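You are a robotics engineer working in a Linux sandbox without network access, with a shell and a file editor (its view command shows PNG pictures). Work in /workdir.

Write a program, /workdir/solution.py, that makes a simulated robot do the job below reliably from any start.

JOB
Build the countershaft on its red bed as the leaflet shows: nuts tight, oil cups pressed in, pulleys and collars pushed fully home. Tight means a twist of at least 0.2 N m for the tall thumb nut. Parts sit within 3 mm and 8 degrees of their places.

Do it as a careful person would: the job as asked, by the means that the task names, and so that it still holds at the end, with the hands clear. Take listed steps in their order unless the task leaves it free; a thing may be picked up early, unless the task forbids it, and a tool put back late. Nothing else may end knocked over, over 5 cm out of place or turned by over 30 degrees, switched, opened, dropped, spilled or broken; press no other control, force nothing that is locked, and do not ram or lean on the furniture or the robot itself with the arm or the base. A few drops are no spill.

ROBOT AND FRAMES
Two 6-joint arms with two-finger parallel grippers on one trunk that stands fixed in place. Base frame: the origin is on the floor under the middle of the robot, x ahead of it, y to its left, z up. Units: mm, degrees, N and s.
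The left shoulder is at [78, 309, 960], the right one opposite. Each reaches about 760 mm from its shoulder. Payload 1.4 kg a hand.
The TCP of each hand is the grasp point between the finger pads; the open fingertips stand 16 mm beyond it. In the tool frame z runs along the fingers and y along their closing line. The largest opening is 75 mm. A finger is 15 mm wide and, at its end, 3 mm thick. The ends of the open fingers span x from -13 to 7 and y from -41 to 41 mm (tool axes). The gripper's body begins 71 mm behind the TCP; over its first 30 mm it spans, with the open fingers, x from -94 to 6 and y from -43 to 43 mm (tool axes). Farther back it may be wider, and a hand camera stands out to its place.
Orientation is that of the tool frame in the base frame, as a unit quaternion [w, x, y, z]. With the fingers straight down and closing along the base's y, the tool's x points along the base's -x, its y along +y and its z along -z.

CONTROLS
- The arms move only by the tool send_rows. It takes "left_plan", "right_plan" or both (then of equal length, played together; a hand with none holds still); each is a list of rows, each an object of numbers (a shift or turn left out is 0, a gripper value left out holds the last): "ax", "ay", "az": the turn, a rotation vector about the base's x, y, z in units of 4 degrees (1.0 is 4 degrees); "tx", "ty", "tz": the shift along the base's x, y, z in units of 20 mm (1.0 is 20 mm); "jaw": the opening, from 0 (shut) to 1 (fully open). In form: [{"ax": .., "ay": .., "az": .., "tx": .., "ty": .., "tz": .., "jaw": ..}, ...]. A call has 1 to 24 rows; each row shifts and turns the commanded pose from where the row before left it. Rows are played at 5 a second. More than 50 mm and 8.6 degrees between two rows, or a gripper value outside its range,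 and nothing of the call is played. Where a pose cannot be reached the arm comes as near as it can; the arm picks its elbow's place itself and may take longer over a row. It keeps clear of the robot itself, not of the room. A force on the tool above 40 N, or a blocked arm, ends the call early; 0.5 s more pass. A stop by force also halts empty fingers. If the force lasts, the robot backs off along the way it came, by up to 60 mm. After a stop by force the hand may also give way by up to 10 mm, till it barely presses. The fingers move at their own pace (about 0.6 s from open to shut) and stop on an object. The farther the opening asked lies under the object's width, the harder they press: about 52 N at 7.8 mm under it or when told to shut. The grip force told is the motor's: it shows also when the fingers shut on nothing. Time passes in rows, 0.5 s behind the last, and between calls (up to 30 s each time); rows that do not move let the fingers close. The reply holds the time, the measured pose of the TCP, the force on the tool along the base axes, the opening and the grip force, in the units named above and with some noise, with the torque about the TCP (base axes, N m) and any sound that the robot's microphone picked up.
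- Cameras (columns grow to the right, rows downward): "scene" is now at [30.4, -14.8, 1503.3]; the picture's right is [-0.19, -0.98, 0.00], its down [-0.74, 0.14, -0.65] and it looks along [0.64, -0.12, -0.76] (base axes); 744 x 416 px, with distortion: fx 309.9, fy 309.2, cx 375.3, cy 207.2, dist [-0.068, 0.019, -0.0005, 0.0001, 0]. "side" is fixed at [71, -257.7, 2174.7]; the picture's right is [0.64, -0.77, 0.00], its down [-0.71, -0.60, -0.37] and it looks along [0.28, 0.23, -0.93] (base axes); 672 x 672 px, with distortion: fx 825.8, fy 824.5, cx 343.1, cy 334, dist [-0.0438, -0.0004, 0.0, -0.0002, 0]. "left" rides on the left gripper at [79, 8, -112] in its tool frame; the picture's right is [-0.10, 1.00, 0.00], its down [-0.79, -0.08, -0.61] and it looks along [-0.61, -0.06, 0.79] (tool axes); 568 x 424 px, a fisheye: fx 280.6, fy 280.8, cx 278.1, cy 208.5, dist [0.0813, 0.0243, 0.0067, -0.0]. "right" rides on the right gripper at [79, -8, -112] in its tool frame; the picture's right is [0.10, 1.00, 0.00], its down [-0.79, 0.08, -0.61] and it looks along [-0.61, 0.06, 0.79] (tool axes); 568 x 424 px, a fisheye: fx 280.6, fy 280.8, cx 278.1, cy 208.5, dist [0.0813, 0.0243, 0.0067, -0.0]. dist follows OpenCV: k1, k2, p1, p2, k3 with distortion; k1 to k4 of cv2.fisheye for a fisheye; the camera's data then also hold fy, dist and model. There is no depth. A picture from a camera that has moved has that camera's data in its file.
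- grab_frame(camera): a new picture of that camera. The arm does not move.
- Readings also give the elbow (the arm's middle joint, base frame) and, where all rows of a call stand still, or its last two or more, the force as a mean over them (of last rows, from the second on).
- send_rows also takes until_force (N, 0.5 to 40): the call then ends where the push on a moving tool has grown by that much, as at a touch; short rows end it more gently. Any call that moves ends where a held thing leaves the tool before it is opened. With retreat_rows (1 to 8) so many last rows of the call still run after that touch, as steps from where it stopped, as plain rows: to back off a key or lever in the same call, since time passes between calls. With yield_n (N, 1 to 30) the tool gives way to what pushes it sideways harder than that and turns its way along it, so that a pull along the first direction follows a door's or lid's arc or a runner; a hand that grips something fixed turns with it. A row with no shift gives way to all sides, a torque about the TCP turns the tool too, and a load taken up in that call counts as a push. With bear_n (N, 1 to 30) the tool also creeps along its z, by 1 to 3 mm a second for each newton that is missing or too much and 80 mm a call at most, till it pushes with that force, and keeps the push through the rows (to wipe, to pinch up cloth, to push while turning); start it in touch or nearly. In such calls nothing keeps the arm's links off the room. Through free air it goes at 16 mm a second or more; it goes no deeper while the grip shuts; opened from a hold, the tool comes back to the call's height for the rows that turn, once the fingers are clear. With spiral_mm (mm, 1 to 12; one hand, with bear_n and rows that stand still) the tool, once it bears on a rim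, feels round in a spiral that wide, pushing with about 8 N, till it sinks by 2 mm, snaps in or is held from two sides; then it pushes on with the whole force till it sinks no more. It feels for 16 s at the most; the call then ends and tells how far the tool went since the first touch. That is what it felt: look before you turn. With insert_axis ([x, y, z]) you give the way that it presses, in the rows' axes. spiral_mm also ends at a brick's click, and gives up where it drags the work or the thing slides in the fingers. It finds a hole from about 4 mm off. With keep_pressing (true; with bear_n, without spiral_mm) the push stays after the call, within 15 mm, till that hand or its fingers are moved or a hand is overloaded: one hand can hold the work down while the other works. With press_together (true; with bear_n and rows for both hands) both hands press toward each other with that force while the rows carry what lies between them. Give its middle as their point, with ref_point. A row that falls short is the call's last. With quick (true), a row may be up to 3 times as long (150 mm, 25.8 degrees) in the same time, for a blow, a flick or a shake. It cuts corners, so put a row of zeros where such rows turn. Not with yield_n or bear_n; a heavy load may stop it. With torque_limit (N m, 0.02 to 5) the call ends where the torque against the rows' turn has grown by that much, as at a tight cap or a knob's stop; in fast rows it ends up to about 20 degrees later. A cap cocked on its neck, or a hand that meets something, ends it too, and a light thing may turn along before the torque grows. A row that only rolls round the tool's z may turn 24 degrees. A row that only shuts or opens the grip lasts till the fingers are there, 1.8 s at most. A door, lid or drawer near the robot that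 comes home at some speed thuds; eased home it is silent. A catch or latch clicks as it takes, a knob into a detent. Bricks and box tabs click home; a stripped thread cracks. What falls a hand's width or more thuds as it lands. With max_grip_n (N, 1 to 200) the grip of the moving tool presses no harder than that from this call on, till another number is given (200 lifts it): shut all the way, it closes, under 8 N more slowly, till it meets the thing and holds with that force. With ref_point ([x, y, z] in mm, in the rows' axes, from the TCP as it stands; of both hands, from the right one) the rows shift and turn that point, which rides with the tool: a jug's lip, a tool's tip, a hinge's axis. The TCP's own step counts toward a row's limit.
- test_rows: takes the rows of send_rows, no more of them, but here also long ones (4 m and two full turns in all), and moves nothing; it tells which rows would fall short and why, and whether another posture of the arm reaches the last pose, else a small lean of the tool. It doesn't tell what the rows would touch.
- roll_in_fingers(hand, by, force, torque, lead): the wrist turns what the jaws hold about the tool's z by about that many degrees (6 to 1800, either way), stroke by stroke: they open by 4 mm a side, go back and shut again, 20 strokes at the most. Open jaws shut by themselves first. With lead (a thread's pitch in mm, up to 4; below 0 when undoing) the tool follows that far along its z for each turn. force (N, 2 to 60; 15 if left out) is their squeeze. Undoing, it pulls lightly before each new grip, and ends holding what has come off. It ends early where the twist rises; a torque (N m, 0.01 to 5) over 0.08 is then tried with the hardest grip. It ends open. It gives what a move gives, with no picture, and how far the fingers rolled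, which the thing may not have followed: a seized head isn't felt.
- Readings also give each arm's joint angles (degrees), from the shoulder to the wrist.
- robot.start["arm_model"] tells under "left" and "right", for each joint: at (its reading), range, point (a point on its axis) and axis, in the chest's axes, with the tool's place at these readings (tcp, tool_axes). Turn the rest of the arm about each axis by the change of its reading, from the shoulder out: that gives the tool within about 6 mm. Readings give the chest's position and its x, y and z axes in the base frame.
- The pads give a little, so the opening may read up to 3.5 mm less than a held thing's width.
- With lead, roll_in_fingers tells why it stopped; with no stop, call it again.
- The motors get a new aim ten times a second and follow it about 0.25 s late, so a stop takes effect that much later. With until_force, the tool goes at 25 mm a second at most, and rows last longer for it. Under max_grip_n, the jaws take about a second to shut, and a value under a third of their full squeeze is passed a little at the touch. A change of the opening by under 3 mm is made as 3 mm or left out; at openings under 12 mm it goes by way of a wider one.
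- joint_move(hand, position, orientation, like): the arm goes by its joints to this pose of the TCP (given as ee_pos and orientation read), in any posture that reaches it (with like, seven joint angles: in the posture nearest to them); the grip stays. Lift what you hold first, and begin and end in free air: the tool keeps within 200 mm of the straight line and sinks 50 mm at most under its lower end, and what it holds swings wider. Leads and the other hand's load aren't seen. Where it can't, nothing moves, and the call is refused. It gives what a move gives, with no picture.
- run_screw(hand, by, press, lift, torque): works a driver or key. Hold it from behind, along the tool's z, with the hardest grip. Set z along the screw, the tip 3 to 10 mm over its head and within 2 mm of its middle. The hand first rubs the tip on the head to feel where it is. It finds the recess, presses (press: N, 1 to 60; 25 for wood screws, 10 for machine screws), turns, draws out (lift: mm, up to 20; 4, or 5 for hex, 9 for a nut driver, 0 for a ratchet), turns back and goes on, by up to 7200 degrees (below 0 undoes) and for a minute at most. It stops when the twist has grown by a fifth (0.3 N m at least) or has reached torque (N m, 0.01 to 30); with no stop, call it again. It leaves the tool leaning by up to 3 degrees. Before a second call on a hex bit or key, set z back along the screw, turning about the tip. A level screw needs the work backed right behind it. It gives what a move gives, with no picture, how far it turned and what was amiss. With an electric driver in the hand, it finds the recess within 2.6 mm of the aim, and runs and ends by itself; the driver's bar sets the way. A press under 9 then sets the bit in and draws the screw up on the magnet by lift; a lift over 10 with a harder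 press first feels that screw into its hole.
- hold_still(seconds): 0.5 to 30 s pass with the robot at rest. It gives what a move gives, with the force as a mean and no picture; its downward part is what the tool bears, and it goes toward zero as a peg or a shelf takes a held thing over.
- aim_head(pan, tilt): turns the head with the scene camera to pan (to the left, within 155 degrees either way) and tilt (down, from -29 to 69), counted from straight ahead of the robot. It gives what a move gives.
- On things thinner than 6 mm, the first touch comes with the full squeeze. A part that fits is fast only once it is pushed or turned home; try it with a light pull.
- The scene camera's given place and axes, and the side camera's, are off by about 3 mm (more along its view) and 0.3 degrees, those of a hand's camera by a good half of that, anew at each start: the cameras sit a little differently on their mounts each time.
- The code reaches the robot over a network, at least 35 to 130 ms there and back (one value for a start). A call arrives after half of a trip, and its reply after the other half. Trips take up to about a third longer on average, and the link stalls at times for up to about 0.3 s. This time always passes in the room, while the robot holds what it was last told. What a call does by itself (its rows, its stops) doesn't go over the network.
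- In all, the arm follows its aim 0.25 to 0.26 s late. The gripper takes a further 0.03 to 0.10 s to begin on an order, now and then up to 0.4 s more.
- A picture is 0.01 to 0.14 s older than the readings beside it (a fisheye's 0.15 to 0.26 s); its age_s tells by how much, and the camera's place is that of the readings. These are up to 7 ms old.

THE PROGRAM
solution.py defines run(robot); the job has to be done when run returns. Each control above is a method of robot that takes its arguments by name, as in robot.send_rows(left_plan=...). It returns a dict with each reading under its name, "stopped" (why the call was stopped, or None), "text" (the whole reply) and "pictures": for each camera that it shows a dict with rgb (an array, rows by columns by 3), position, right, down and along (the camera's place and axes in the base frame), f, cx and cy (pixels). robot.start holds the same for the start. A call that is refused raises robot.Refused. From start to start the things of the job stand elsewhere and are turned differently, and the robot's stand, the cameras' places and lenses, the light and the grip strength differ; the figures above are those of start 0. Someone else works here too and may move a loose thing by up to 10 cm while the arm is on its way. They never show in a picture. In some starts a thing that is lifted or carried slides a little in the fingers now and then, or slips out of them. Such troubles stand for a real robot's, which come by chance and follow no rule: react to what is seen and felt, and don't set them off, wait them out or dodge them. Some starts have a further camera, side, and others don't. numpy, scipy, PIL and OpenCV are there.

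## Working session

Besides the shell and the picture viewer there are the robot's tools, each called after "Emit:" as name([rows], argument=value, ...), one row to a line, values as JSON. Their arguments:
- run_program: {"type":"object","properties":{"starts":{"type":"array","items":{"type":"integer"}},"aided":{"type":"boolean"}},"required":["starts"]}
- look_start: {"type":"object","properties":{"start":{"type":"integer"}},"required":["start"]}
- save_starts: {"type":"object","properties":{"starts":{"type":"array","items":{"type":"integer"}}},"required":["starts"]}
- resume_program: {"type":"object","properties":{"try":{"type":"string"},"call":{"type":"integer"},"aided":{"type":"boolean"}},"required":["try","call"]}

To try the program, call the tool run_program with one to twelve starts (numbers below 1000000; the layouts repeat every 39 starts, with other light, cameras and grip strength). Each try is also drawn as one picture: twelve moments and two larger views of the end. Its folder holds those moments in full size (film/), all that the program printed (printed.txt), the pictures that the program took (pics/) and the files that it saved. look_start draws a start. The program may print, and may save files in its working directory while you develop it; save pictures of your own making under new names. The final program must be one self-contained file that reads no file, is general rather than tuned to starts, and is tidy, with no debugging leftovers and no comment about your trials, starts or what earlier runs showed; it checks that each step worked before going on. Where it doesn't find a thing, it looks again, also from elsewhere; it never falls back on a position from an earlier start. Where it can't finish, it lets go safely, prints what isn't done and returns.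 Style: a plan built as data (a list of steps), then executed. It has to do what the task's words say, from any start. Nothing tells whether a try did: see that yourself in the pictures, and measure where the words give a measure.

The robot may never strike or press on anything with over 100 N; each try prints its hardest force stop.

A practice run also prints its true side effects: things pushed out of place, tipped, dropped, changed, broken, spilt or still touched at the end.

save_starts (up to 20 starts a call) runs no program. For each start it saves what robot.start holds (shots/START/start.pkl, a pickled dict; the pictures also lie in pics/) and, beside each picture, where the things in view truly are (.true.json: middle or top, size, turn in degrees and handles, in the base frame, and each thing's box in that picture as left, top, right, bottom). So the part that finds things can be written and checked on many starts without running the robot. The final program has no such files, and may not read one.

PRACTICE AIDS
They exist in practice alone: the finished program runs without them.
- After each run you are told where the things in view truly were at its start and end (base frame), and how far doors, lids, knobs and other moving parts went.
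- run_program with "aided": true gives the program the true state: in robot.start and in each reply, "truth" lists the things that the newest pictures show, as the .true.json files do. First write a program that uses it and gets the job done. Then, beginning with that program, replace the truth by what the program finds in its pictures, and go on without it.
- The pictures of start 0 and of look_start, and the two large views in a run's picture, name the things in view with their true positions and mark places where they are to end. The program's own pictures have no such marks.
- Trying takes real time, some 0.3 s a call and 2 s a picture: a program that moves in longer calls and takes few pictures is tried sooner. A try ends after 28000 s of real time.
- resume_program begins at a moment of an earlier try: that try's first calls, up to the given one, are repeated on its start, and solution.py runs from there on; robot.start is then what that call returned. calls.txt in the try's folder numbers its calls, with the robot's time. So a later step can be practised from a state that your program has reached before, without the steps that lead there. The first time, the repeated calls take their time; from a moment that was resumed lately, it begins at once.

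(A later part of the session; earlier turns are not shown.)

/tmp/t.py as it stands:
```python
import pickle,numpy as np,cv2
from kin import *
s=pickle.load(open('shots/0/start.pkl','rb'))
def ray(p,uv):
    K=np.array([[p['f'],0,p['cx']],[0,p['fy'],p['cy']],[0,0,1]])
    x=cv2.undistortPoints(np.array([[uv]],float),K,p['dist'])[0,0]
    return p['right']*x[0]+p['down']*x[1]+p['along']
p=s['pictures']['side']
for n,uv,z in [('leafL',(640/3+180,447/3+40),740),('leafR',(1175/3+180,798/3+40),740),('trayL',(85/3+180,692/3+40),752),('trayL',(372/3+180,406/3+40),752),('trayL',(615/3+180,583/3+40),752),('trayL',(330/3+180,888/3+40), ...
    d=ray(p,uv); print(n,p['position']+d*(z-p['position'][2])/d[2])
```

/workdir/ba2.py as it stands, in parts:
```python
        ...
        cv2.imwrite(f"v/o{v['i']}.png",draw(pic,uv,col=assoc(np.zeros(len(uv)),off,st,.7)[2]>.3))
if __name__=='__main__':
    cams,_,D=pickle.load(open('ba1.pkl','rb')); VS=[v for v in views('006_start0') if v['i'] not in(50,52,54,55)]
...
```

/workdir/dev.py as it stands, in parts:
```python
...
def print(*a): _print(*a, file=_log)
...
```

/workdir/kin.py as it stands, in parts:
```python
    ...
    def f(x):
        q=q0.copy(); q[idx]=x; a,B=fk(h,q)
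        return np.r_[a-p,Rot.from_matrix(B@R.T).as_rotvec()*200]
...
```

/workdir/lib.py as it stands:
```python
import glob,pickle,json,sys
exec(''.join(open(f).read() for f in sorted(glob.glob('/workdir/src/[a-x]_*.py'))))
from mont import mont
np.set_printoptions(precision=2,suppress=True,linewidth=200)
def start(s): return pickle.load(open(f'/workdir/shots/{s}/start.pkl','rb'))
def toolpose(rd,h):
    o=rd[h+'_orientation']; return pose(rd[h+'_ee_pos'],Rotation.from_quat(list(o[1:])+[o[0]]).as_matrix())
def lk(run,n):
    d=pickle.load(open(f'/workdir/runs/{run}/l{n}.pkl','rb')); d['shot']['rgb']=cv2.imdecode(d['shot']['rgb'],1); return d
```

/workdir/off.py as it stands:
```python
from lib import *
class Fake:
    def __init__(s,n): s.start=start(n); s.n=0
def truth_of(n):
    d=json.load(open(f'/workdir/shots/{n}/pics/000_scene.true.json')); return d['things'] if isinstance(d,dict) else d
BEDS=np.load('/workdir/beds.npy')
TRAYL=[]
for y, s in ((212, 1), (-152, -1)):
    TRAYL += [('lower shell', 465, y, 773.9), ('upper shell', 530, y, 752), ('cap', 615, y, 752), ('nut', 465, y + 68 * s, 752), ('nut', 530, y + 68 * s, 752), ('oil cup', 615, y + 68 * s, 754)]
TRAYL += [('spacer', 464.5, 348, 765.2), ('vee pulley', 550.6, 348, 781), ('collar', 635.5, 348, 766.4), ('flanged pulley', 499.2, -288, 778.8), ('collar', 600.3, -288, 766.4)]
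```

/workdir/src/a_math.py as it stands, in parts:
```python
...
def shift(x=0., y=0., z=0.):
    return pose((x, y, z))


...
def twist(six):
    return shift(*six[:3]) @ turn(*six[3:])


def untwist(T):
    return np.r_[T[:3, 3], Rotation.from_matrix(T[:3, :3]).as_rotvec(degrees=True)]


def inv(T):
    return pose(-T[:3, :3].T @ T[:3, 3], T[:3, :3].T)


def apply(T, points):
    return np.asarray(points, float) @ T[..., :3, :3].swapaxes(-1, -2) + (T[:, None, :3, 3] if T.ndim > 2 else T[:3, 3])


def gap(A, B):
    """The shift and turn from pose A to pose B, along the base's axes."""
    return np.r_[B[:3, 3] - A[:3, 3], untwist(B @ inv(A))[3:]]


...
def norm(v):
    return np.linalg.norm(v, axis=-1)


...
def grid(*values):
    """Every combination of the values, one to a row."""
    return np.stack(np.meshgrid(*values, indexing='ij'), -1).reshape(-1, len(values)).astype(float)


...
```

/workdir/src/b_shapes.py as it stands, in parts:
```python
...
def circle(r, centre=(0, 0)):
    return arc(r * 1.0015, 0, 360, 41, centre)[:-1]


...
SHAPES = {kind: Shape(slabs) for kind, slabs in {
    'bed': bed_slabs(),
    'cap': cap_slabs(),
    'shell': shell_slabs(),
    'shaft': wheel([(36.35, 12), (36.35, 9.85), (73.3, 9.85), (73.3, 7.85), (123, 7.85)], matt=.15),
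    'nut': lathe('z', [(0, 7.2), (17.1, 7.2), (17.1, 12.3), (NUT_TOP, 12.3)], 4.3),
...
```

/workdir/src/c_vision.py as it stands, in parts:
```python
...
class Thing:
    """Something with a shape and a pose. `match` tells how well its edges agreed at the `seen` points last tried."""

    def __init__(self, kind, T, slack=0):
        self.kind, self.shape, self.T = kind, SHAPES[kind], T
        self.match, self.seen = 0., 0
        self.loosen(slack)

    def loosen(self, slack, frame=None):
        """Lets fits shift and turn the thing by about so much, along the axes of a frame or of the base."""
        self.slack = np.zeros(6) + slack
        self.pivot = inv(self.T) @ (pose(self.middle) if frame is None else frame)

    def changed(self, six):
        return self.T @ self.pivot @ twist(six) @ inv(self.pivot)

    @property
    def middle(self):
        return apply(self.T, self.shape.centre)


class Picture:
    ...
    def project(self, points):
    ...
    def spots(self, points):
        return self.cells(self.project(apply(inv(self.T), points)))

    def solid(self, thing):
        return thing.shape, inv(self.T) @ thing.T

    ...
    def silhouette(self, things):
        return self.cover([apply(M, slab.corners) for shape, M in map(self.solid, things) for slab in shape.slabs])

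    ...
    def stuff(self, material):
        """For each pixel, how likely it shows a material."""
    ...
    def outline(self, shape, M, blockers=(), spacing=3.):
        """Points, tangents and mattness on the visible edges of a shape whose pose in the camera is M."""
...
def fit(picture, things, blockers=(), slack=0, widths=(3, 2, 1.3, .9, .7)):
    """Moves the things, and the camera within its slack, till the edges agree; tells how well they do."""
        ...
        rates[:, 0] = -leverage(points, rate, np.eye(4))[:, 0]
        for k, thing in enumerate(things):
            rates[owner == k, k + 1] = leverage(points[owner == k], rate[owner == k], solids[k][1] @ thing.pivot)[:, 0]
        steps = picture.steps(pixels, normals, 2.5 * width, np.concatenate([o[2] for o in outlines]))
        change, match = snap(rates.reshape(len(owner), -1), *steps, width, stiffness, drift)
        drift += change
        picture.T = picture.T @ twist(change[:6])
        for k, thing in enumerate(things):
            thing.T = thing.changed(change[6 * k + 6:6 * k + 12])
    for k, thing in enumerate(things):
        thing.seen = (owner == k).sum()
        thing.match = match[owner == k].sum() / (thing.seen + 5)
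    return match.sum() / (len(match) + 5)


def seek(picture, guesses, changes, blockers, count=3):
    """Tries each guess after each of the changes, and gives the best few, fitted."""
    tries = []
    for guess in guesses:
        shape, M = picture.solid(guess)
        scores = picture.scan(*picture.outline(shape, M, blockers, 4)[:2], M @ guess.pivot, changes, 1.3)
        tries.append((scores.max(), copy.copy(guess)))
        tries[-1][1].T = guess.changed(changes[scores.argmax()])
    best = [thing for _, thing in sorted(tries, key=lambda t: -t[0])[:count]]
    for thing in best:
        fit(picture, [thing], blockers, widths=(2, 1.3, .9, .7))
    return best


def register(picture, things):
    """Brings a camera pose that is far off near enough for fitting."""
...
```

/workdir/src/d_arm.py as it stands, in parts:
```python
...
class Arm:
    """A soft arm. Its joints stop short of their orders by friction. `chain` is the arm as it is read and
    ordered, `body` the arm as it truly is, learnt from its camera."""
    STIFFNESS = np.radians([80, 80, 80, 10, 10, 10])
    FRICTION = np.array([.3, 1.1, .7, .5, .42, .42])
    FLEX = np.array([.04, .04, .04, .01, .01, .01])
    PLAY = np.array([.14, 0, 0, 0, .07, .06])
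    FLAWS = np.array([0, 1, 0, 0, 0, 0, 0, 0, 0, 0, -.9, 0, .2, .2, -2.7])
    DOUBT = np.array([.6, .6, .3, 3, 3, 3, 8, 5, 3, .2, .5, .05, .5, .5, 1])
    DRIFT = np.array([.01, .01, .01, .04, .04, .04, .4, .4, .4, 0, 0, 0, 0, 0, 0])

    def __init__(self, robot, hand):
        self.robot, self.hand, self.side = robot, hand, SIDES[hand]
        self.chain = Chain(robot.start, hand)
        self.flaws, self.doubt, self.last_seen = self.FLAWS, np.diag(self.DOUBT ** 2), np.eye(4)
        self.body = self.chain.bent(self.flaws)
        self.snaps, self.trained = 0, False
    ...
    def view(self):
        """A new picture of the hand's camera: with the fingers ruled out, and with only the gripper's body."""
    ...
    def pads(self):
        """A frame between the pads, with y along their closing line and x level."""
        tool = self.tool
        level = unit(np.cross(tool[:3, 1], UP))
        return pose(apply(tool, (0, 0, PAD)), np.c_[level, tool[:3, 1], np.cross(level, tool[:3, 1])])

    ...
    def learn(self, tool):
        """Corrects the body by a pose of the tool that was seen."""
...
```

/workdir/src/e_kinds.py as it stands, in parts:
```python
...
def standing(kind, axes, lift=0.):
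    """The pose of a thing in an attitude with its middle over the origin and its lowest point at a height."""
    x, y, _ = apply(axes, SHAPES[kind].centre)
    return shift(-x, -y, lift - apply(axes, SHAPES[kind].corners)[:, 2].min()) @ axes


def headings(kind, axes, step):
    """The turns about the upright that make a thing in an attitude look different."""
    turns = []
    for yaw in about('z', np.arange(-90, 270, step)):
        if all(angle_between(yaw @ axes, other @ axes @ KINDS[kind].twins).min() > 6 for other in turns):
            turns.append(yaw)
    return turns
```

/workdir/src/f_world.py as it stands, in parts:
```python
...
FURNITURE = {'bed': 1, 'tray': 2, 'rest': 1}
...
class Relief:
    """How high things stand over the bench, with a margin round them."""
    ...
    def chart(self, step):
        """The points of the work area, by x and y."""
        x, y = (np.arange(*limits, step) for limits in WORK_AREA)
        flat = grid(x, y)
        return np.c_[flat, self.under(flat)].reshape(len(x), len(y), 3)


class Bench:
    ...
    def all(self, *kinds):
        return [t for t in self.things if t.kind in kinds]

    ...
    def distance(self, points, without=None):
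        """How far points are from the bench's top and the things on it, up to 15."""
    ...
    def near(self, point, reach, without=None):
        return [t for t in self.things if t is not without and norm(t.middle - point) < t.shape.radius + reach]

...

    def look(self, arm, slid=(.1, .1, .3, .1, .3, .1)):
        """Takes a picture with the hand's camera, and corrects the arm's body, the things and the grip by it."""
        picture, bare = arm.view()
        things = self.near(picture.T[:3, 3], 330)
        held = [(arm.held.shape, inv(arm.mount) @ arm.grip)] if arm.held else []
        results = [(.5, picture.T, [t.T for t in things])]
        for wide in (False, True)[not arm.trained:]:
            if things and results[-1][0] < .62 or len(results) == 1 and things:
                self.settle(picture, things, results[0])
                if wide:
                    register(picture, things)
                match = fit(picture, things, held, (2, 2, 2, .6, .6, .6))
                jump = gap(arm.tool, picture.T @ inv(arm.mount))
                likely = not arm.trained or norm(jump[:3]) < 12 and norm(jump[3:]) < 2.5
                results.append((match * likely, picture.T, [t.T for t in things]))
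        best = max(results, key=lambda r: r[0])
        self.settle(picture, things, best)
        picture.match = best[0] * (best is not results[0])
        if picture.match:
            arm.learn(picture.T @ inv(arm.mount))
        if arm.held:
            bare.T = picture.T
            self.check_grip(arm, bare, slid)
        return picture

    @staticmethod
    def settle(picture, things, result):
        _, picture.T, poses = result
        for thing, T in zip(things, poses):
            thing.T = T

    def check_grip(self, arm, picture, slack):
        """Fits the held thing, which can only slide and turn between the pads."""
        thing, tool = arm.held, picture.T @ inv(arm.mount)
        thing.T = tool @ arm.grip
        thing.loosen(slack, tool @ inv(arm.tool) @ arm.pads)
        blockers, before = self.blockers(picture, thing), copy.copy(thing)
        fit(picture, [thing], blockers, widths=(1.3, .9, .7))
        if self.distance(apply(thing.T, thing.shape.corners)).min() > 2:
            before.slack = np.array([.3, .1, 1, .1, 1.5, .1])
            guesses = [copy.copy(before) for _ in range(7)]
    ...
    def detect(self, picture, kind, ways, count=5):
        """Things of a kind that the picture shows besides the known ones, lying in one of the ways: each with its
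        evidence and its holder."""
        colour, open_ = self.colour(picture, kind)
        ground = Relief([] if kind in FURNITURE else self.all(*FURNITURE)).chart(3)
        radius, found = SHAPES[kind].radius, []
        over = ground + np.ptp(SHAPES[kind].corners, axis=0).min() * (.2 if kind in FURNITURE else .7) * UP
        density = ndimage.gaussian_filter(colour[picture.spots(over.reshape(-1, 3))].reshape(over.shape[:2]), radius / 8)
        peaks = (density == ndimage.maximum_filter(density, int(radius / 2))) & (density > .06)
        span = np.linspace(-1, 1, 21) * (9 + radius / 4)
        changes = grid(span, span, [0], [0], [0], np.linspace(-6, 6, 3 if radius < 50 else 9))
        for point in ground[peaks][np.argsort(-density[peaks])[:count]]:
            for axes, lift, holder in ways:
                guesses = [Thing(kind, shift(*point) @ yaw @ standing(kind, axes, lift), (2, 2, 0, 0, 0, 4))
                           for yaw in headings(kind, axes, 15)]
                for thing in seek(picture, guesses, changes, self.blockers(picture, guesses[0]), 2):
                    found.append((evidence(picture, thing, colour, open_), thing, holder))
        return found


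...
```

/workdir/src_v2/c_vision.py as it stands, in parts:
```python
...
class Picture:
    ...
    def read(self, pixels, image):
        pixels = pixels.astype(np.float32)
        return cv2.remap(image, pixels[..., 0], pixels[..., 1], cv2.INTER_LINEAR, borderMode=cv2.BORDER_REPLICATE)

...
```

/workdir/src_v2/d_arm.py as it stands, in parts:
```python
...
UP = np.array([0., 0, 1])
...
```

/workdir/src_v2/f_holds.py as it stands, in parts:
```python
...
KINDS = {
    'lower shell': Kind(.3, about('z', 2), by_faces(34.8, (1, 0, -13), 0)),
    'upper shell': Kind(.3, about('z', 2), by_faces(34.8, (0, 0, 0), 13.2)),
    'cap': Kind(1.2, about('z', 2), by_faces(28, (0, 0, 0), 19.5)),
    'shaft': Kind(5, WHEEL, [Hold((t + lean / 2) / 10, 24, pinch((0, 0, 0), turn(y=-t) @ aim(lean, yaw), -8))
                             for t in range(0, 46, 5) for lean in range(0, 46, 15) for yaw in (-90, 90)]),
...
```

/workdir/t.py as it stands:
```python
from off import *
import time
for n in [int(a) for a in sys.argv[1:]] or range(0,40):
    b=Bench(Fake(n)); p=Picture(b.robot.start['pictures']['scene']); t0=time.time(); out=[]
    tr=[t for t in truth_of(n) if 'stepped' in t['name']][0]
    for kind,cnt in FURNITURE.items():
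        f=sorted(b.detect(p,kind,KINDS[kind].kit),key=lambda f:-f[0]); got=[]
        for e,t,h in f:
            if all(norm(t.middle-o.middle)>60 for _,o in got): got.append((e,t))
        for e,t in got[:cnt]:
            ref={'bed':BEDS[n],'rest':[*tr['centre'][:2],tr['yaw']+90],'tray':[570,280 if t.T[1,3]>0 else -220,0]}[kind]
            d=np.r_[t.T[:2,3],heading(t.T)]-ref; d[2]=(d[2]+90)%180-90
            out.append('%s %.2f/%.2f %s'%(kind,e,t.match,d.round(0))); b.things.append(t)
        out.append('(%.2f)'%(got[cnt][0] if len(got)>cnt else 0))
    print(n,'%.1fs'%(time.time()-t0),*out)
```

View /workdir/v/m.jpg

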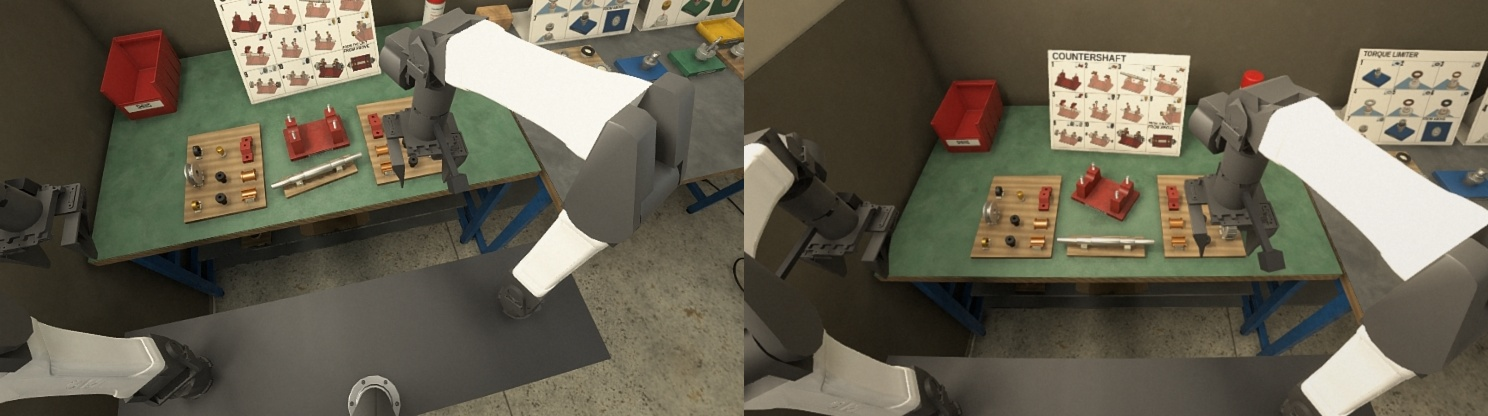

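```bash
cd /workdir; sed -i 's|span = np.linspace(-1, 1, 21) \* (9 + radius / 4)|span = np.linspace(-1, 1, 21 if radius < 50 else 33) * (6 + radius / 2.4)|' src/f_world.py
python3 t.py 24 8 16 21 | cut -c1-200
cat > t2.py <<'E'
from off import *
import time
NEED={'shell':4,'cap':2,'shaft':1,'nut':4,'oil cup':2,'spacer':1,'collar':2,'vee pulley':1,'flanged pulley':1}
class R(Fake):
    def grab_frame(s,camera): return {'pictures':{camera:s.shot}}
def armset(b,d):
    a=b.arms[d['hand']]; a.opening=d['opening']; b.robot.shot=d['shot']; return a
def over(picture, things, name):
    im = cv2.resize(picture.rgb[:290, :, ::-1].astype(np.uint8), None, fx=2, fy=2, interpolation=cv2.INTER_CUBIC)
    so=[picture.solid(t) for t in things]
    for k,s in enumerate(so):
        p=picture.outline(*s,so[:k]+so[k+1:],4)[0]
        if len(p):
            for u,v in picture.project(p): cv2.circle(im,(int((u+.5)*32-8),int((v+.5)*32-8)),10,(255,255,0),-1,cv2.LINE_AA,4)
    cv2.imwrite(name,im[::-1,::-1])
if __name__=='__main__':
  for run in sys.argv[1:]:
    n=int(run.split('start')[1]); b=Bench(R(n))
    for k in (1,3,4,6,7,8,9,10):
        d=lk(run,k); a=armset(b,d)
        print(run,k,d['hand'],'mount diff',untwist(inv(a.mount)@d['mount'])[:3])
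        b.things=[Thing(kind,T) for kind,T,_ in lk(run,11)['things'] if kind in FURNITURE]
        type(a).tool=d['after']; p,_=a.view(); t0=time.time(); F=[]
        for kind in NEED: F+=b.detect(p,kind,KINDS[kind].kit)
        got=[]
        for e,t,h in sorted(F,key=lambda f:-f[0]):
            if e>.6 and all(norm(t.middle-o.middle)>25 for _,o in got): got.append((e,t))
        ref=[(kk.replace('lower ','').replace('upper ',''),apply(T,SHAPES[kk.replace('lower ','').replace('upper ','')].centre*([1,1,-1] if 'upper' in kk else 1))) for kk,T,_ in lk(run,11)['things']]
        o=[]
        for e,t in got:
            dd=min(((r-t.middle) for kk,r in ref if kk==t.kind),key=norm)
            riv=max([f[0] for f in F if norm(f[1].middle-t.middle)<25 and (f[1].kind!=t.kind or norm(f[1].middle-t.middle)>3)]+[0])
            o.append('%s%s %.2f(%.2f|%.2f)%.1f'%('!!' if norm(dd)>3 else '',t.kind[:5],e,t.match,riv,norm(dd)))
        print('   %.1fs'%(time.time()-t0),' '.join(o))
        over(p,b.things+[t for e,t in got if e>1],f'v/d{k}.jpg')
E
python3 t2.py 029_start1 029_start25
```

```text
24 1.5s bed 1.66/0.76 [-7. -2. -0.] (0.61) tray 1.63/0.75 [-6. -2. -0.] tray 1.57/0.72 [-2. -3.  1.] (0.00) rest 1.12/0.49 [-12.  -4.  -4.] (0.00)
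8 1.7s bed 1.63/0.72 [ 9. -2. -1.] (0.56) tray 1.74/0.86 [ 8.  1. -0.] tray 1.71/0.85 [ 5. -4. -0.] (0.00) rest 1.23/0.58 [ 5. -1.  1.] (0.00)
16 1.1s bed 1.69/0.78 [-0. -2. -0.] (0.65) tray 1.72/0.86 [-4. -2. -0.] tray 1.69/0.81 [ 0. -1. -0.] (0.00) rest 1.21/0.60 [-2. -3. -0.] (0.00)
21 1.1s bed 1.70/0.81 [-1. -5. -0.] (0.59) tray 1.72/0.87 [-0. -7.  0.] tray 1.66/0.80 [-3. -6.  0.] (0.00) rest 1.24/0.61 [-3. -6.  2.] (0.00)
029_start1 1 left mount diff [0. 0. 0.]
   2.0s cap 1.81(0.88|0.43)0.8 colla 1.40(0.69|0.94)0.9 oil c 1.34(0.57|1.05)0.7 !!shaft 1.06(0.33|0.00)311.0 !!vee p 1.04(0.36|0.99)403.1 !!vee p 1.03(0.30|1.02)279.5 !!flang 1.02(0.34|0.00)367.5 !!vee p 0.98(0.27|0.96)14.7 !!shaft 0.94(0.35|0.85)320.5 !!shaft 0.87(0.23|0.00)366.7 !!vee p 0.81(0.33|0.79)410.6 !!space 0.79(0.34|1.05)188.6 !!shaft 0.79(0.40|0.00)319.9 !!vee p 0.65(0.37|0.00)540.1
029_start1 3 left mount diff [0. 0. 0.]
   2.3s cap 1.80(0.84|0.00)0.7 cap 1.70(0.83|0.00)2.0 shell 1.66(0.77|1.26)0.7 nut 1.61(0.79|1.01)0.7 shell 1.55(0.77|0.64)1.7 flang 1.53(0.63|1.43)1.9 nut 1.47(0.72|0.93)2.2 nut 1.45(0.76|0.90)2.4 colla 1.43(0.66|1.07)0.9 oil c 1.29(0.54|1.19)1.5 shaft 1.17(0.36|0.94)1.5 !!flang 1.06(0.40|0.98)503.0 !!vee p 1.04(0.42|0.00)388.9 !!vee p 0.98(0.44|0.97)747.4 !!shell 0.97(0.40|0.91)11.9 !!colla 0.94(0.39|0.90)72.8 !!space 0.93(0.39|0.92)623.9 !!vee p 0.92(0.26|0.86)36.3 !!nut 0.91(0.39|0.00)137.1 !!flang 0.88(0.30|0.00)89.8 !!space 0.79(0.31|1.19)188.2 !!shaft 0.78(0.23|0.00)252.6 !!shell 0.77(0.35|0.52)25.4 !!shell 0.72(0.35|0.53)24.7 !!colla 0.66(0.31|0.00)68.2 !!shaft 0.61(0.38|0.00)227.8
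029_start1 4 right mount diff [-0.  0. -0.]
   1.6s cap 1.80(0.86|0.00)0.7 colla 1.49(0.71|0.86)0.9 oil c 1.41(0.63|1.22)0.7 !!vee p 1.14(0.38|1.09)371.8 !!vee p 1.11(0.46|1.10)301.1 !!flang 1.06(0.38|1.02)319.5 !!shaft 0.93(0.26|0.00)257.8 !!shaft 0.77(0.30|0.55)312.0 !!vee p 0.72(0.49|0.41)365.8 !!vee p 0.69(0.35|0.00)331.9 !!nut 0.66(0.45|0.64)228.3 !!colla 0.61(0.40|0.64)315.6
029_start1 6 right mount diff [-0.  0. -0.]
   2.4s cap 1.82(0.87|0.00)0.7 cap 1.70(0.84|0.00)1.4 nut 1.65(0.84|1.04)0.7 shell 1.63(0.78|1.23)0.6 shell 1.55(0.75|1.02)1.0 shaft 1.53(0.66|0.99)0.5 colla 1.50(0.71|1.08)0.9 vee p 1.50(0.71|1.37)2.2 nut 1.50(0.73|0.00)1.8 shell 1.50(0.73|0.99)0.9 !!nut 1.33(0.64|0.00)3.7 oil c 1.32(0.55|1.16)1.1 !!flang 1.17(0.51|1.11)316.7 !!shaft 1.17(0.42|0.00)270.1 !!vee p 1.10(0.37|0.00)398.0 !!vee p 1.04(0.34|0.95)294.0 !!space 1.03(0.54|0.78)6.2 !!vee p 1.02(0.37|0.00)419.3 !!space 1.02(0.42|0.98)174.4 !!colla 0.99(0.43|0.00)165.3 !!flang 0.94(0.36|0.90)518.5 !!colla 0.93(0.36|0.00)98.7 !!nut 0.83(0.31|0.00)163.4 !!shell 0.81(0.37|0.74)20.0 !!colla 0.79(0.37|0.00)66.9 !!vee p 0.78(0.29|0.76)134.6 !!shell 0.67(0.48|0.58)175.4
029_start1 7 left mount diff [0. 0. 0.]
   1.8s shell 1.71(0.85|1.04)0.5 cap 1.71(0.79|1.50)0.6 nut 1.59(0.77|1.03)0.6 nut 1.51(0.83|0.86)0.5 space 1.35(0.64|0.96)0.4 !!space 1.28(0.60|1.23)175.0 !!vee p 0.95(0.31|0.94)327.0 !!shell 0.61(0.23|0.55)21.1
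029_start1 8 left mount diff [0. 0. 0.]
   2.3s shell 1.74(0.90|1.16)0.5 cap 1.73(0.83|0.00)0.7 shell 1.63(0.75|1.09)0.5 nut 1.62(0.79|1.00)0.6 vee p 1.53(0.77|0.94)0.5 space 1.37(0.66|0.91)0.5 oil c 1.35(0.58|1.22)0.7 nut 1.14(0.82|0.49)0.5 !!vee p 1.09(0.43|1.01)295.9 !!cap 0.69(0.41|0.00)48.0 !!vee p 0.61(0.34|0.55)524.6
029_start1 9 right mount diff [-0.  0. -0.]
   2.1s cap 1.74(0.82|0.46)0.7 shell 1.67(0.86|0.76)0.5 nut 1.65(0.80|0.95)0.5 flang 1.65(0.79|1.14)0.4 nut 1.60(0.80|1.08)0.6 !!shaft 1.14(0.34|1.06)3.7 !!space 1.13(0.54|1.08)586.1 !!vee p 1.03(0.36|0.93)354.7 !!flang 1.01(0.37|0.95)259.6 !!colla 0.74(0.47|0.55)304.3 !!space 0.70(0.53|0.49)514.1
029_start1 10 right mount diff [-0.  0. -0.]
   2.1s flang 1.65(0.75|1.29)0.4 shell 1.62(0.89|0.69)0.6 nut 1.61(0.75|0.81)0.6 nut 1.60(0.79|1.05)0.6 shell 1.60(0.75|1.03)0.6 oil c 1.37(0.58|1.01)0.8 !!flang 1.05(0.38|1.04)283.0 !!vee p 0.96(0.33|0.82)386.9 !!cap 0.93(0.35|0.00)35.4 !!vee p 0.87(0.40|0.59)233.0 !!flang 0.86(0.30|0.82)238.8 !!space 0.70(0.30|1.01)593.5 !!colla 0.63(0.39|0.60)305.3
029_start25 1 left mount diff [-0. -0.  0.]
   1.9s cap 1.79(0.86|0.44)1.2 shell 1.48(0.73|0.82)0.9 oil c 1.33(0.55|1.22)0.7 colla 1.30(0.62|0.88)1.0 !!flang 1.03(0.37|1.01)353.1 !!vee p 0.96(0.27|0.92)13.5 !!flang 0.83(0.34|0.79)324.5 !!space 0.81(0.39|1.22)189.6 !!colla 0.72(0.30|0.00)112.2 !!shaft 0.72(0.32|0.00)253.4 !!vee p 0.71(0.33|0.60)360.8 !!shaft 0.69(0.21|0.00)281.8 !!colla 0.67(0.52|0.49)279.0 !!flang 0.66(0.42|0.00)300.6 !!shaft 0.66(0.20|0.00)401.9 !!vee p 0.66(0.48|0.49)414.3
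029_start25 3 left mount diff [-0. -0.  0.]
   2.2s cap 1.79(0.84|0.00)1.2 !!cap 1.69(0.82|0.00)7.3 nut 1.58(0.82|0.95)0.8 shell 1.54(0.76|1.14)0.9 !!flang 1.50(0.60|1.42)4.9 !!nut 1.47(0.71|0.96)6.5 !!shell 1.46(0.66|1.18)6.6 !!shell 1.45(0.67|1.03)6.6 colla 1.37(0.64|1.02)0.7 !!nut 1.36(0.70|0.88)7.8 oil c 1.31(0.56|1.21)1.3 !!space 1.22(0.56|0.84)620.6 !!flang 1.05(0.39|0.00)79.6 !!shaft 1.02(0.34|0.96)8.3 !!vee p 0.87(0.32|0.86)740.1 !!vee p 0.85(0.25|0.82)43.0 !!nut 0.83(0.35|0.00)140.7 !!space 0.83(0.35|1.21)188.9 !!shell 0.78(0.34|0.72)20.7 !!flang 0.75(0.30|0.00)286.7 !!shaft 0.74(0.27|0.72)280.7 !!colla 0.62(0.27|0.00)74.5
029_start25 4 right mount diff [-0.    0.   -0.01]
   1.7s cap 1.75(0.82|0.34)0.9 colla 1.45(0.68|0.81)1.1 oil c 1.35(0.58|1.26)0.7 !!vee p 1.23(0.45|1.18)372.3 !!flang 0.82(0.34|0.00)462.4 !!vee p 0.74(0.32|0.61)343.3 !!colla 0.65(0.33|0.65)313.6
029_start25 6 right mount diff [-0.    0.   -0.01]
   2.4s cap 1.83(0.89|0.00)0.7 !!cap 1.66(0.84|0.00)5.8 nut 1.62(0.81|1.00)0.7 shell 1.59(0.77|1.19)0.6 !!shell 1.51(0.75|1.11)5.2 !!shell 1.48(0.72|1.04)5.0 colla 1.45(0.68|1.07)0.9 !!nut 1.28(0.65|0.00)6.2 oil c 1.27(0.51|1.16)1.7 !!shaft 1.13(0.37|0.00)212.1 !!nut 1.11(0.54|0.00)7.6 !!flang 1.10(0.39|1.10)341.9 !!space 1.08(0.57|1.03)171.6 !!shaft 1.02(0.31|0.89)7.7 !!colla 0.94(0.40|0.90)172.4 !!colla 0.89(0.36|0.89)103.7 !!space 0.77(0.35|0.23)18.3 !!shell 0.77(0.31|0.76)22.5 !!flang 0.76(0.30|0.70)418.2 !!colla 0.75(0.37|0.72)69.3 !!vee p 0.75(0.31|0.00)270.6 !!nut 0.73(0.31|0.72)163.8 !!flang 0.67(0.30|0.00)771.4
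029_start25 7 left mount diff [-0. -0.  0.]
   2.3s cap 1.70(0.78|0.45)0.7 shell 1.66(0.85|0.87)0.5 nut 1.57(0.76|1.02)0.6 nut 1.55(0.84|0.83)0.6 space 1.34(0.65|0.88)0.7 oil c 1.31(0.54|1.20)0.6 !!flang 1.02(0.39|0.98)333.5 !!shell 0.67(0.25|0.47)17.3
029_start25 8 left mount diff [-0. -0.  0.]
   2.5s cap 1.73(0.83|0.00)0.5 shell 1.65(0.88|0.99)0.5 nut 1.60(0.79|1.03)0.5 shell 1.59(0.75|1.08)0.6 vee p 1.42(0.74|0.93)0.6 oil c 1.32(0.53|1.20)0.7 space 1.31(0.63|0.92)0.5 nut 1.14(0.83|0.60)0.5 !!flang 0.92(0.45|0.91)397.9 !!vee p 0.82(0.40|0.00)295.4 !!flang 0.75(0.38|0.63)390.9 !!flang 0.64(0.23|0.63)371.0
029_start25 9 right mount diff [-0.    0.   -0.01]
   2.5s cap 1.70(0.78|0.00)0.6 nut 1.63(0.81|0.90)0.5 flang 1.62(0.76|1.17)0.4 nut 1.55(0.80|0.95)0.5 shell 1.50(0.82|0.62)0.5 oil c 1.36(0.58|1.35)0.9 !!vee p 0.97(0.28|0.88)365.4 !!vee p 0.90(0.30|0.88)333.8 !!vee p 0.84(0.29|0.00)392.8 !!shell 0.70(0.26|0.51)15.7 !!colla 0.64(0.38|0.58)309.9
029_start25 10 right mount diff [-0.    0.   -0.01]
   3.7s nut 1.64(0.77|0.97)0.6 flang 1.64(0.73|1.29)0.4 nut 1.55(0.76|0.96)0.6 shell 1.50(0.76|0.92)0.6 shell 1.46(0.88|0.66)0.6 oil c 1.36(0.57|1.20)1.0 !!flang 1.06(0.43|0.98)271.6 !!flang 0.94(0.54|0.72)394.3 !!colla 0.71(0.38|0.62)313.2 !!flang 0.60(0.25|0.52)537.5
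```

```bash
cd /workdir; python3 - <<'E'
s=open('src/c_vision.py').read()
s=s.replace("def seek(picture, guesses, changes, blockers, count=3):","def seek(picture, guesses, changes, blockers, count=3, blur=1.3):")
s=s.replace("M @ guess.pivot, changes, 1.3)","M @ guess.pivot, changes, blur)")
open('src/c_vision.py','w').write(s)
s=open('src/f_world.py').read()
a=s.index("    def look(self"); 
s=s[:a]+'''    def look(self, arm, slid=(.1, .1, .3, .1, .3, .1)):
        """Takes a picture with the hand's camera, and corrects the arm's body, the things and the grip by it.
        The picture's `match` is 0 if it does not show what is known."""
        picture, bare = arm.view()
        things = self.near(picture.T[:3, 3], 330 if arm.trained else 600)
        held = [(arm.held.shape, inv(arm.mount) @ arm.grip)] if arm.held else []
        picture.match = 0.
        for wide in (False, True)[not arm.trained:] if things else ():
            trial, copies = copy.copy(picture), [copy.copy(t) for t in things]
            if wide:
                register(trial, copies)
            match = fit(trial, copies, held, (2, 2, 2, .6, .6, .6))
            jump = gap(arm.tool, trial.T @ inv(arm.mount))
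            print('    fit', wide, round(match, 2), jump.round(1)) if match < .6 else 0  #D
            if match > max(picture.match, .5) and (not arm.trained or norm(jump[:3]) < 12 and norm(jump[3:]) < 2.5):
                picture.match, bare.T, fitted = match, trial.T, copies
            if picture.match > .62:
                break
        if picture.match:
            picture.T = bare.T
            arm.learn(picture.T @ inv(arm.mount))
            for thing, other in zip(things, fitted):
                thing.adopt(other)
        if arm.held:
            self.check_grip(arm, bare, slid)
        return picture

    def check_grip(self, arm, picture, slack):
        """Fits the held thing, which can only slide and turn between the pads."""
        thing, tool = arm.held, picture.T @ inv(arm.mount)
        thing.T = tool @ arm.grip
        thing.loosen(slack, tool @ inv(arm.tool) @ arm.pads)
        blockers, before = self.blockers(picture, thing), copy.copy(thing)
        fit(picture, [thing], blockers, widths=(1.3, .9, .7))
        if self.distance(apply(thing.T, thing.shape.corners)).min() > 2:
            before.slack = np.array([.3, .1, 1, .1, 1.5, .1])
            guesses = [before.after([0, 0, 0, 0, angle, 0]) for angle in range(-18, 19, 6)]
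            changes = grid(range(-4, 5), [0], range(-12, 3), [0], (-2, 0, 2), [0])
            other = max(seek(picture, guesses, changes, blockers), key=lambda t: t.match)
            print('    grip', round(thing.match, 2), round(other.match, 2), untwist(inv(before.T @ before.pivot) @ other.T @ before.pivot).round(1))  #D
            if other.match > thing.match + .1:
                thing.adopt(other)
        arm.grip = inv(tool) @ thing.T

    def colour(self, picture, kind, without=None):
        """How likely each pixel shows a kind's material, and where none of the other known things is in the way."""
        material = KINDS[kind].material
        known = [t for t in self.things if t is not without and (t.kind not in FURNITURE or KINDS[t.kind].material == material)]
        clear = picture.free & ~picture.silhouette(known)
        return picture.stuff(material) * clear, clear

    def evidence(self, picture, thing):
        """How well a thing's edges and colour agree with a picture, up to 2; None if too little of it is in view."""
        own, (colour, clear) = picture.silhouette([thing]), self.colour(picture, thing.kind, thing)
        framed = picture.free[picture.spots(apply(thing.T, thing.shape.corners))].mean()
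        if framed < .7 or clear[own].sum() < .6 * own.sum() + 30:
            return None
        trial = copy.copy(thing)
        trial.loosen((1, 1, 0, 0, 0, 1))
        fit(picture, [trial], self.blockers(picture, thing), widths=(1.5, 1, .7))
        return trial.match + 2 * colour[own].sum() / (clear[own].sum() + colour[ndimage.maximum_filter(own, 13)].sum())

    def detect(self, picture, kind, ways):
        """Things of a kind that a picture may show besides the known ones, lying in one of the ways given."""
        radius, size = SHAPES[kind].radius, np.ptp(SHAPES[kind].corners, axis=0).min()
        ground = Relief([] if kind in FURNITURE else self.all(*FURNITURE)).chart(3)
        shown = self.colour(picture, kind)[0][picture.spots(ground.reshape(-1, 3) + min(.7 * size, 25) * UP)]
        density = ndimage.gaussian_filter(shown.reshape(ground.shape[:2]), radius / 8)
        peaks = (density == ndimage.maximum_filter(density, int(radius / 2))) & (density > .06)
        span = np.linspace(-1, 1, 21) * (6 + radius / 2.4)
        changes = grid(span, span, [0], [0], [0], np.linspace(-6, 6, 3 if radius < 50 else 5))
        for point in ground[peaks][np.argsort(-density[peaks])[:6]]:
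            blur = max(1.3, round(.06 * span[-1] * picture.focal[0] / norm(point - picture.T[:3, 3])))
            for axes, lift, holder in ways:
                things = [Thing(kind, shift(*point) @ yaw @ standing(kind, axes, lift), (2, 2, 0, 0, 0, 4), holder)
                          for yaw in headings(kind, axes, 15)]
                blockers = self.blockers(picture, things[0])
                if radius > 50:
                    things = seek(picture, things, changes, blockers, 3, blur)
                yield from seek(picture, things, changes / (4 if radius > 50 else 1), blockers, 2)

    def weigh(self, pictures, thing):
        """The mean evidence for a thing in those pictures that show it."""
        scores = [e for e in (self.evidence(p, thing) for p in pictures) if e is not None]
        return sum(scores) / (len(scores) + .03)

    def identify(self, pictures, wanted, ways, enough):
        """Adds the wanted things that the pictures show, the surest first, and gives them."""
        found = [t for p in pictures for kind in wanted for t in self.detect(p, kind, ways(KINDS[kind]))
                 if (self.evidence(p, t) or 0) > enough - .05]
        added, wanted = [], collections.Counter(wanted)
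        for score, thing in sorted(((self.weigh(pictures, t), t) for t in found), key=lambda f: -f[0]):
            apart = all(t.shape.distance(apply(inv(t.T), thing.middle)) > 10 and norm(t.middle - thing.middle) > 20 for t in added)
            print('    cand', thing.kind, round(score, 2), thing.middle.round(), 'taken' if score > enough and wanted[thing.kind] else '') if apart else 0  #D
            if score > enough and wanted[thing.kind] and apart:
                wanted[thing.kind] -= 1
                added.append(thing)
        self.things += added
        return added
'''
open('src/f_world.py','w').write(s)
s=open('src/c_vision.py').read()
s=s.replace('''    def __init__(self, kind, T, slack=0):
        self.kind, self.shape, self.T = kind, SHAPES[kind], T
''','''    def __init__(self, kind, T, slack=0, holder=None):
        self.kind, self.shape, self.T, self.holder = kind, SHAPES[kind], T, holder
''')
s=s.replace('''    def changed(self, six):
        return self.T @ self.pivot @ twist(six) @ inv(self.pivot)
''','''    def after(self, change):
        """A copy that is shifted and turned along those axes."""
        other = copy.copy(self)
        other.T = self.T @ self.pivot @ twist(change) @ inv(self.pivot)
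        return other

    def adopt(self, other):
        self.T, self.match, self.seen = other.T, other.match, other.seen
''')
s=s.replace("thing.T = thing.changed(change[6 * k + 6:6 * k + 12])","thing.adopt(thing.after(change[6 * k + 6:6 * k + 12]))")
s=s.replace('''        tries.append((scores.max(), copy.copy(guess)))
        tries[-1][1].T = guess.changed(changes[scores.argmax()])
''','''        tries.append((scores.max(), guess.after(changes[scores.argmax()])))
''')
open('src/c_vision.py','w').write(s)
s=open('src/d_arm.py').read()
s=s.replace("3, 3, 3, 8, 5, 3, .2, .5, .05,","3, 3, 3, 9, 7, 3, .2, .5, .3,")
open('src/d_arm.py','w').write(s)
E
cat > t3.py <<'E'
from t2 import *
import lib
for run in sys.argv[1:]:
    n=int(run.split('start')[1]); b=Bench(R(n)); t0=time.time()
    p=Picture(b.robot.start['pictures']['scene'])
    for kind,c in FURNITURE.items(): b.identify([p],{kind:c},lambda k:k.kit,1.05)
    ref=lk(run,11)['things']
    for t in b.things: t.loosen((1.5,1.5,0,0,0,.7))
    P=[]
    for k in range(1,11):
        d=lk(run,k); a=armset(b,d); a.q,a.order=d['q'],d['order']; T0=a.tool
        p=b.look(a); a.trained|=k in (3,6)
        print(run,k,d['hand'],'m %.2f'%p.match,gap(T0,a.tool).round(1),'vs ref',gap(d['after'],a.tool).round(1),[round(t.match,2) for t in b.things])
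        if k in (3,6,7,8,9,10): P.append(p)
    print('%.1f'%(time.time()-t0))
    b.identify(P,NEED,lambda k:k.kit,1.2)
    print('%.1f'%(time.time()-t0),len(b.things))
E
python3 t3.py 029_start1 029_start25
```

```text
    cand bed 1.64 [639.  32. 786.] taken
    cand tray 1.65 [572. 285. 746.] taken
    cand tray 1.6 [ 572. -215.  746.] taken
    cand rest 1.29 [490.  37. 753.] taken
029_start1 1 left m 0.77 [ 0.7  5.8  5.   0.  -2.4 -0. ] vs ref [ 1.8  5.7  0.1  0.  -0.   0. ] [np.float64(0.73), np.float64(0.87), np.float64(0.63), np.float64(0.66)]
029_start1 2 left m 0.76 [ 0.2  0.1  0.3 -0.  -0.   0. ] vs ref [1.8 5.7 0.2 0.  0.  0. ] [np.float64(0.71), np.float64(0.85), np.float64(0.63), np.float64(0.69)]
029_start1 3 left m 0.76 [ 0.2  0.1 -0.6  0.1 -0.2 -0.1] vs ref [ 2.1  5.7 -0.1 -0.   0.  -0. ] [np.float64(0.7), np.float64(0.9), np.float64(0.86), np.float64(0.66)]
029_start1 4 right m 0.85 [ 1.2  8.7  4.3 -2.5 -2.6  1.6] vs ref [ 1.7  5.2  0.1 -0.  -0.  -0.1] [np.float64(0.8), np.float64(0.71), np.float64(0.96), np.float64(0.73)]
029_start1 5 right m 0.85 [-0.1 -0.1 -0.1 -0.  -0.  -0. ] vs ref [ 1.6  5.2 -0.  -0.  -0.  -0.1] [np.float64(0.8), np.float64(0.71), np.float64(0.96), np.float64(0.74)]
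029_start1 6 right m 0.81 [1.8 0.  0.3 0.  0.1 0.2] vs ref [ 2.6  5.2  0.2 -0.   0.1  0. ] [np.float64(0.76), np.float64(0.85), np.float64(0.93), np.float64(0.74)]
029_start1 7 left m 0.78 [ 1.1 -0.  -0.5  0.5 -0.5  0.2] vs ref [ 2.1  4.9  0.1  0.2 -0.1  0. ] [np.float64(0.72), np.float64(0.92), np.float64(0.93), np.float64(0.65)]
029_start1 8 left m 0.76 [-1.3  0.9  0.1 -0.2  0.2 -0.1] vs ref [ 1.7  5.6  0.  -0.  -0.1  0. ] [np.float64(0.7), np.float64(0.9), np.float64(0.93), np.float64(0.74)]
029_start1 9 right m 0.82 [ 0.6 -0.4 -0.6 -0.2 -0.5  0. ] vs ref [ 2.3  4.8  0.1  0.  -0.   0. ] [np.float64(0.81), np.float64(0.9), np.float64(0.88), np.float64(0.75)]
029_start1 10 right m 0.78 [ 1.8 -0.1 -0.3 -0.2  0.5  0.6] vs ref [ 6.7  4.9  0.2 -0.1 -0.3  0.6] [np.float64(0.8), np.float64(0.9), np.float64(0.74), np.float64(0.75)]
3.8
    cand cap 1.72 [ 618. -146.  764.] taken
    cand cap 1.72 [617. 217. 764.] taken
    cand shell 1.65 [467. 217. 765.] taken
    cand shell 1.58 [532. 218. 760.] taken
    cand nut 1.55 [532. 286. 766.] taken
    cand shell 1.54 [ 533. -147.  760.] taken
    cand flanged pulley 1.52 [ 508. -284.  778.] taken
    cand shaft 1.49 [490.  38. 774.] taken
    cand vee pulley 1.48 [553. 354. 781.] taken
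    cand shell 1.43 [ 467. -147.  765.] taken
    cand nut 1.4 [ 533. -215.  766.] taken
    cand nut 1.37 [467. 285. 766.] taken
    cand collar 1.36 [ 603. -283.  767.] taken
    cand nut 1.32 [ 467. -215.  766.] taken
    cand oil cup 1.27 [618. 285. 769.] taken
    cand collar 1.27 [637. 354. 767.] taken
    cand spacer 1.26 [466. 354. 765.] taken
    cand oil cup 1.26 [ 618. -215.  769.] taken
23.1 22
    cand bed 1.64 [633.  37. 786.] taken
    cand tray 1.69 [573. 283. 746.] taken
    cand tray 1.48 [ 572. -226.  746.] taken
    cand rest 1.3 [477.  25. 753.] taken
029_start25 1 left m 0.75 [ 2.   1.4 -1.9  2.   0.8 -0.7] vs ref [ 2.5  2.1 -0.1 -0.  -0.1 -0.4] [np.float64(0.69), np.float64(0.86), np.float64(0.76), np.float64(0.69)]
029_start25 2 left m 0.74 [ 0.  -0.2  0.   0.   0.   0. ] vs ref [ 2.5  1.8 -0.1  0.  -0.1 -0.4] [np.float64(0.68), np.float64(0.86), np.float64(0.77), np.float64(0.68)]
029_start25 3 left m 0.76 [-0.2  1.6 -0.1  0.1  0.1 -0.1] vs ref [ 2.5  2.3  0.1 -0.   0.  -0.3] [np.float64(0.65), np.float64(0.87), np.float64(0.87), np.float64(0.72)]
029_start25 4 right m 0.81 [-1.1  4.7  7.5  0.1 -4.   1.8] vs ref [ 3.  -3.6  0.3  0.   0.  -0.3] [np.float64(0.75), np.float64(0.69), np.float64(0.95), np.float64(0.76)]
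029_start25 5 right m 0.82 [ 0.3  0.4  0.1  0.  -0.1 -0. ] vs ref [ 2.9 -3.2  0.1 -0.  -0.  -0.4] [np.float64(0.76), np.float64(0.65), np.float64(0.95), np.float64(0.79)]
029_start25 6 right m 0.78 [1.7 0.3 0.7 0.2 0.2 0.2] vs ref [ 4.6 -2.7  0.4  0.   0.1 -0.4] [np.float64(0.78), np.float64(0.82), np.float64(0.92), np.float64(0.65)]
029_start25 7 left m 0.79 [ 0.7  1.  -0.2 -0.2 -0.4  0.1] vs ref [ 1.8  3.8 -0.5 -0.8 -0.4  0. ] [np.float64(0.62), np.float64(0.93), np.float64(0.92), np.float64(0.77)]
029_start25 8 left m 0.73 [-0.9 -2.   0.1  0.1  0.3  0. ] vs ref [ 2.4  3.  -0.2 -0.5 -0.3 -0.1] [np.float64(0.65), np.float64(0.9), np.float64(0.92), np.float64(0.75)]
029_start25 9 right m 0.80 [ 0.2  0.4 -1.2 -0.4 -0.4 -0.1] vs ref [ 3.7 -2.2  0.4 -0.2  0.  -0.2] [np.float64(0.8), np.float64(0.9), np.float64(0.9), np.float64(0.65)]
029_start25 10 right m 0.76 [ 0.7 -0.6 -1.6  0.1  0.5 -0.4] vs ref [ 2.  -0.7  0.5 -0.   0.  -0.5] [np.float64(0.76), np.float64(0.9), np.float64(0.9), np.float64(0.62)]
2.8
    cand cap 1.72 [ 620. -156.  764.] taken
    cand cap 1.72 [618. 213. 764.] taken
    cand shell 1.58 [468. 215. 765.] taken
    cand flanged pulley 1.56 [ 501. -288.  778.] taken
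    cand nut 1.54 [ 469. -222.  766.] taken
    cand shell 1.53 [533. 213. 760.] taken
    cand nut 1.5 [533. 282. 766.] taken
    cand nut 1.5 [ 535. -223.  766.] taken
    cand shell 1.48 [ 535. -155.  760.] taken
    cand shaft 1.41 [477.  26. 774.] taken
    cand shell 1.4 [ 469. -151.  765.] taken
    cand nut 1.33 [467. 283. 766.] taken
    cand collar 1.33 [ 603. -292.  767.] taken
    cand vee pulley 1.31 [553. 350. 781.] taken
    cand oil cup 1.26 [618. 282. 769.] taken
    cand oil cup 1.24 [ 619. -224.  769.] taken
    cand spacer 1.21 [467. 351. 765.] taken
    cand collar 1.19 [638. 349. 767.] 
    cand collar 1.18 [639. 350. 767.] 
    cand shaft 1.02 [682.  27. 828.] 
    cand flanged pulley 1.01 [681. -11. 859.] 
    cand spacer 0.49 [ 631. -249.  765.] 
    cand spacer 0.44 [ 632. -249.  765.] 
20.4 21
```

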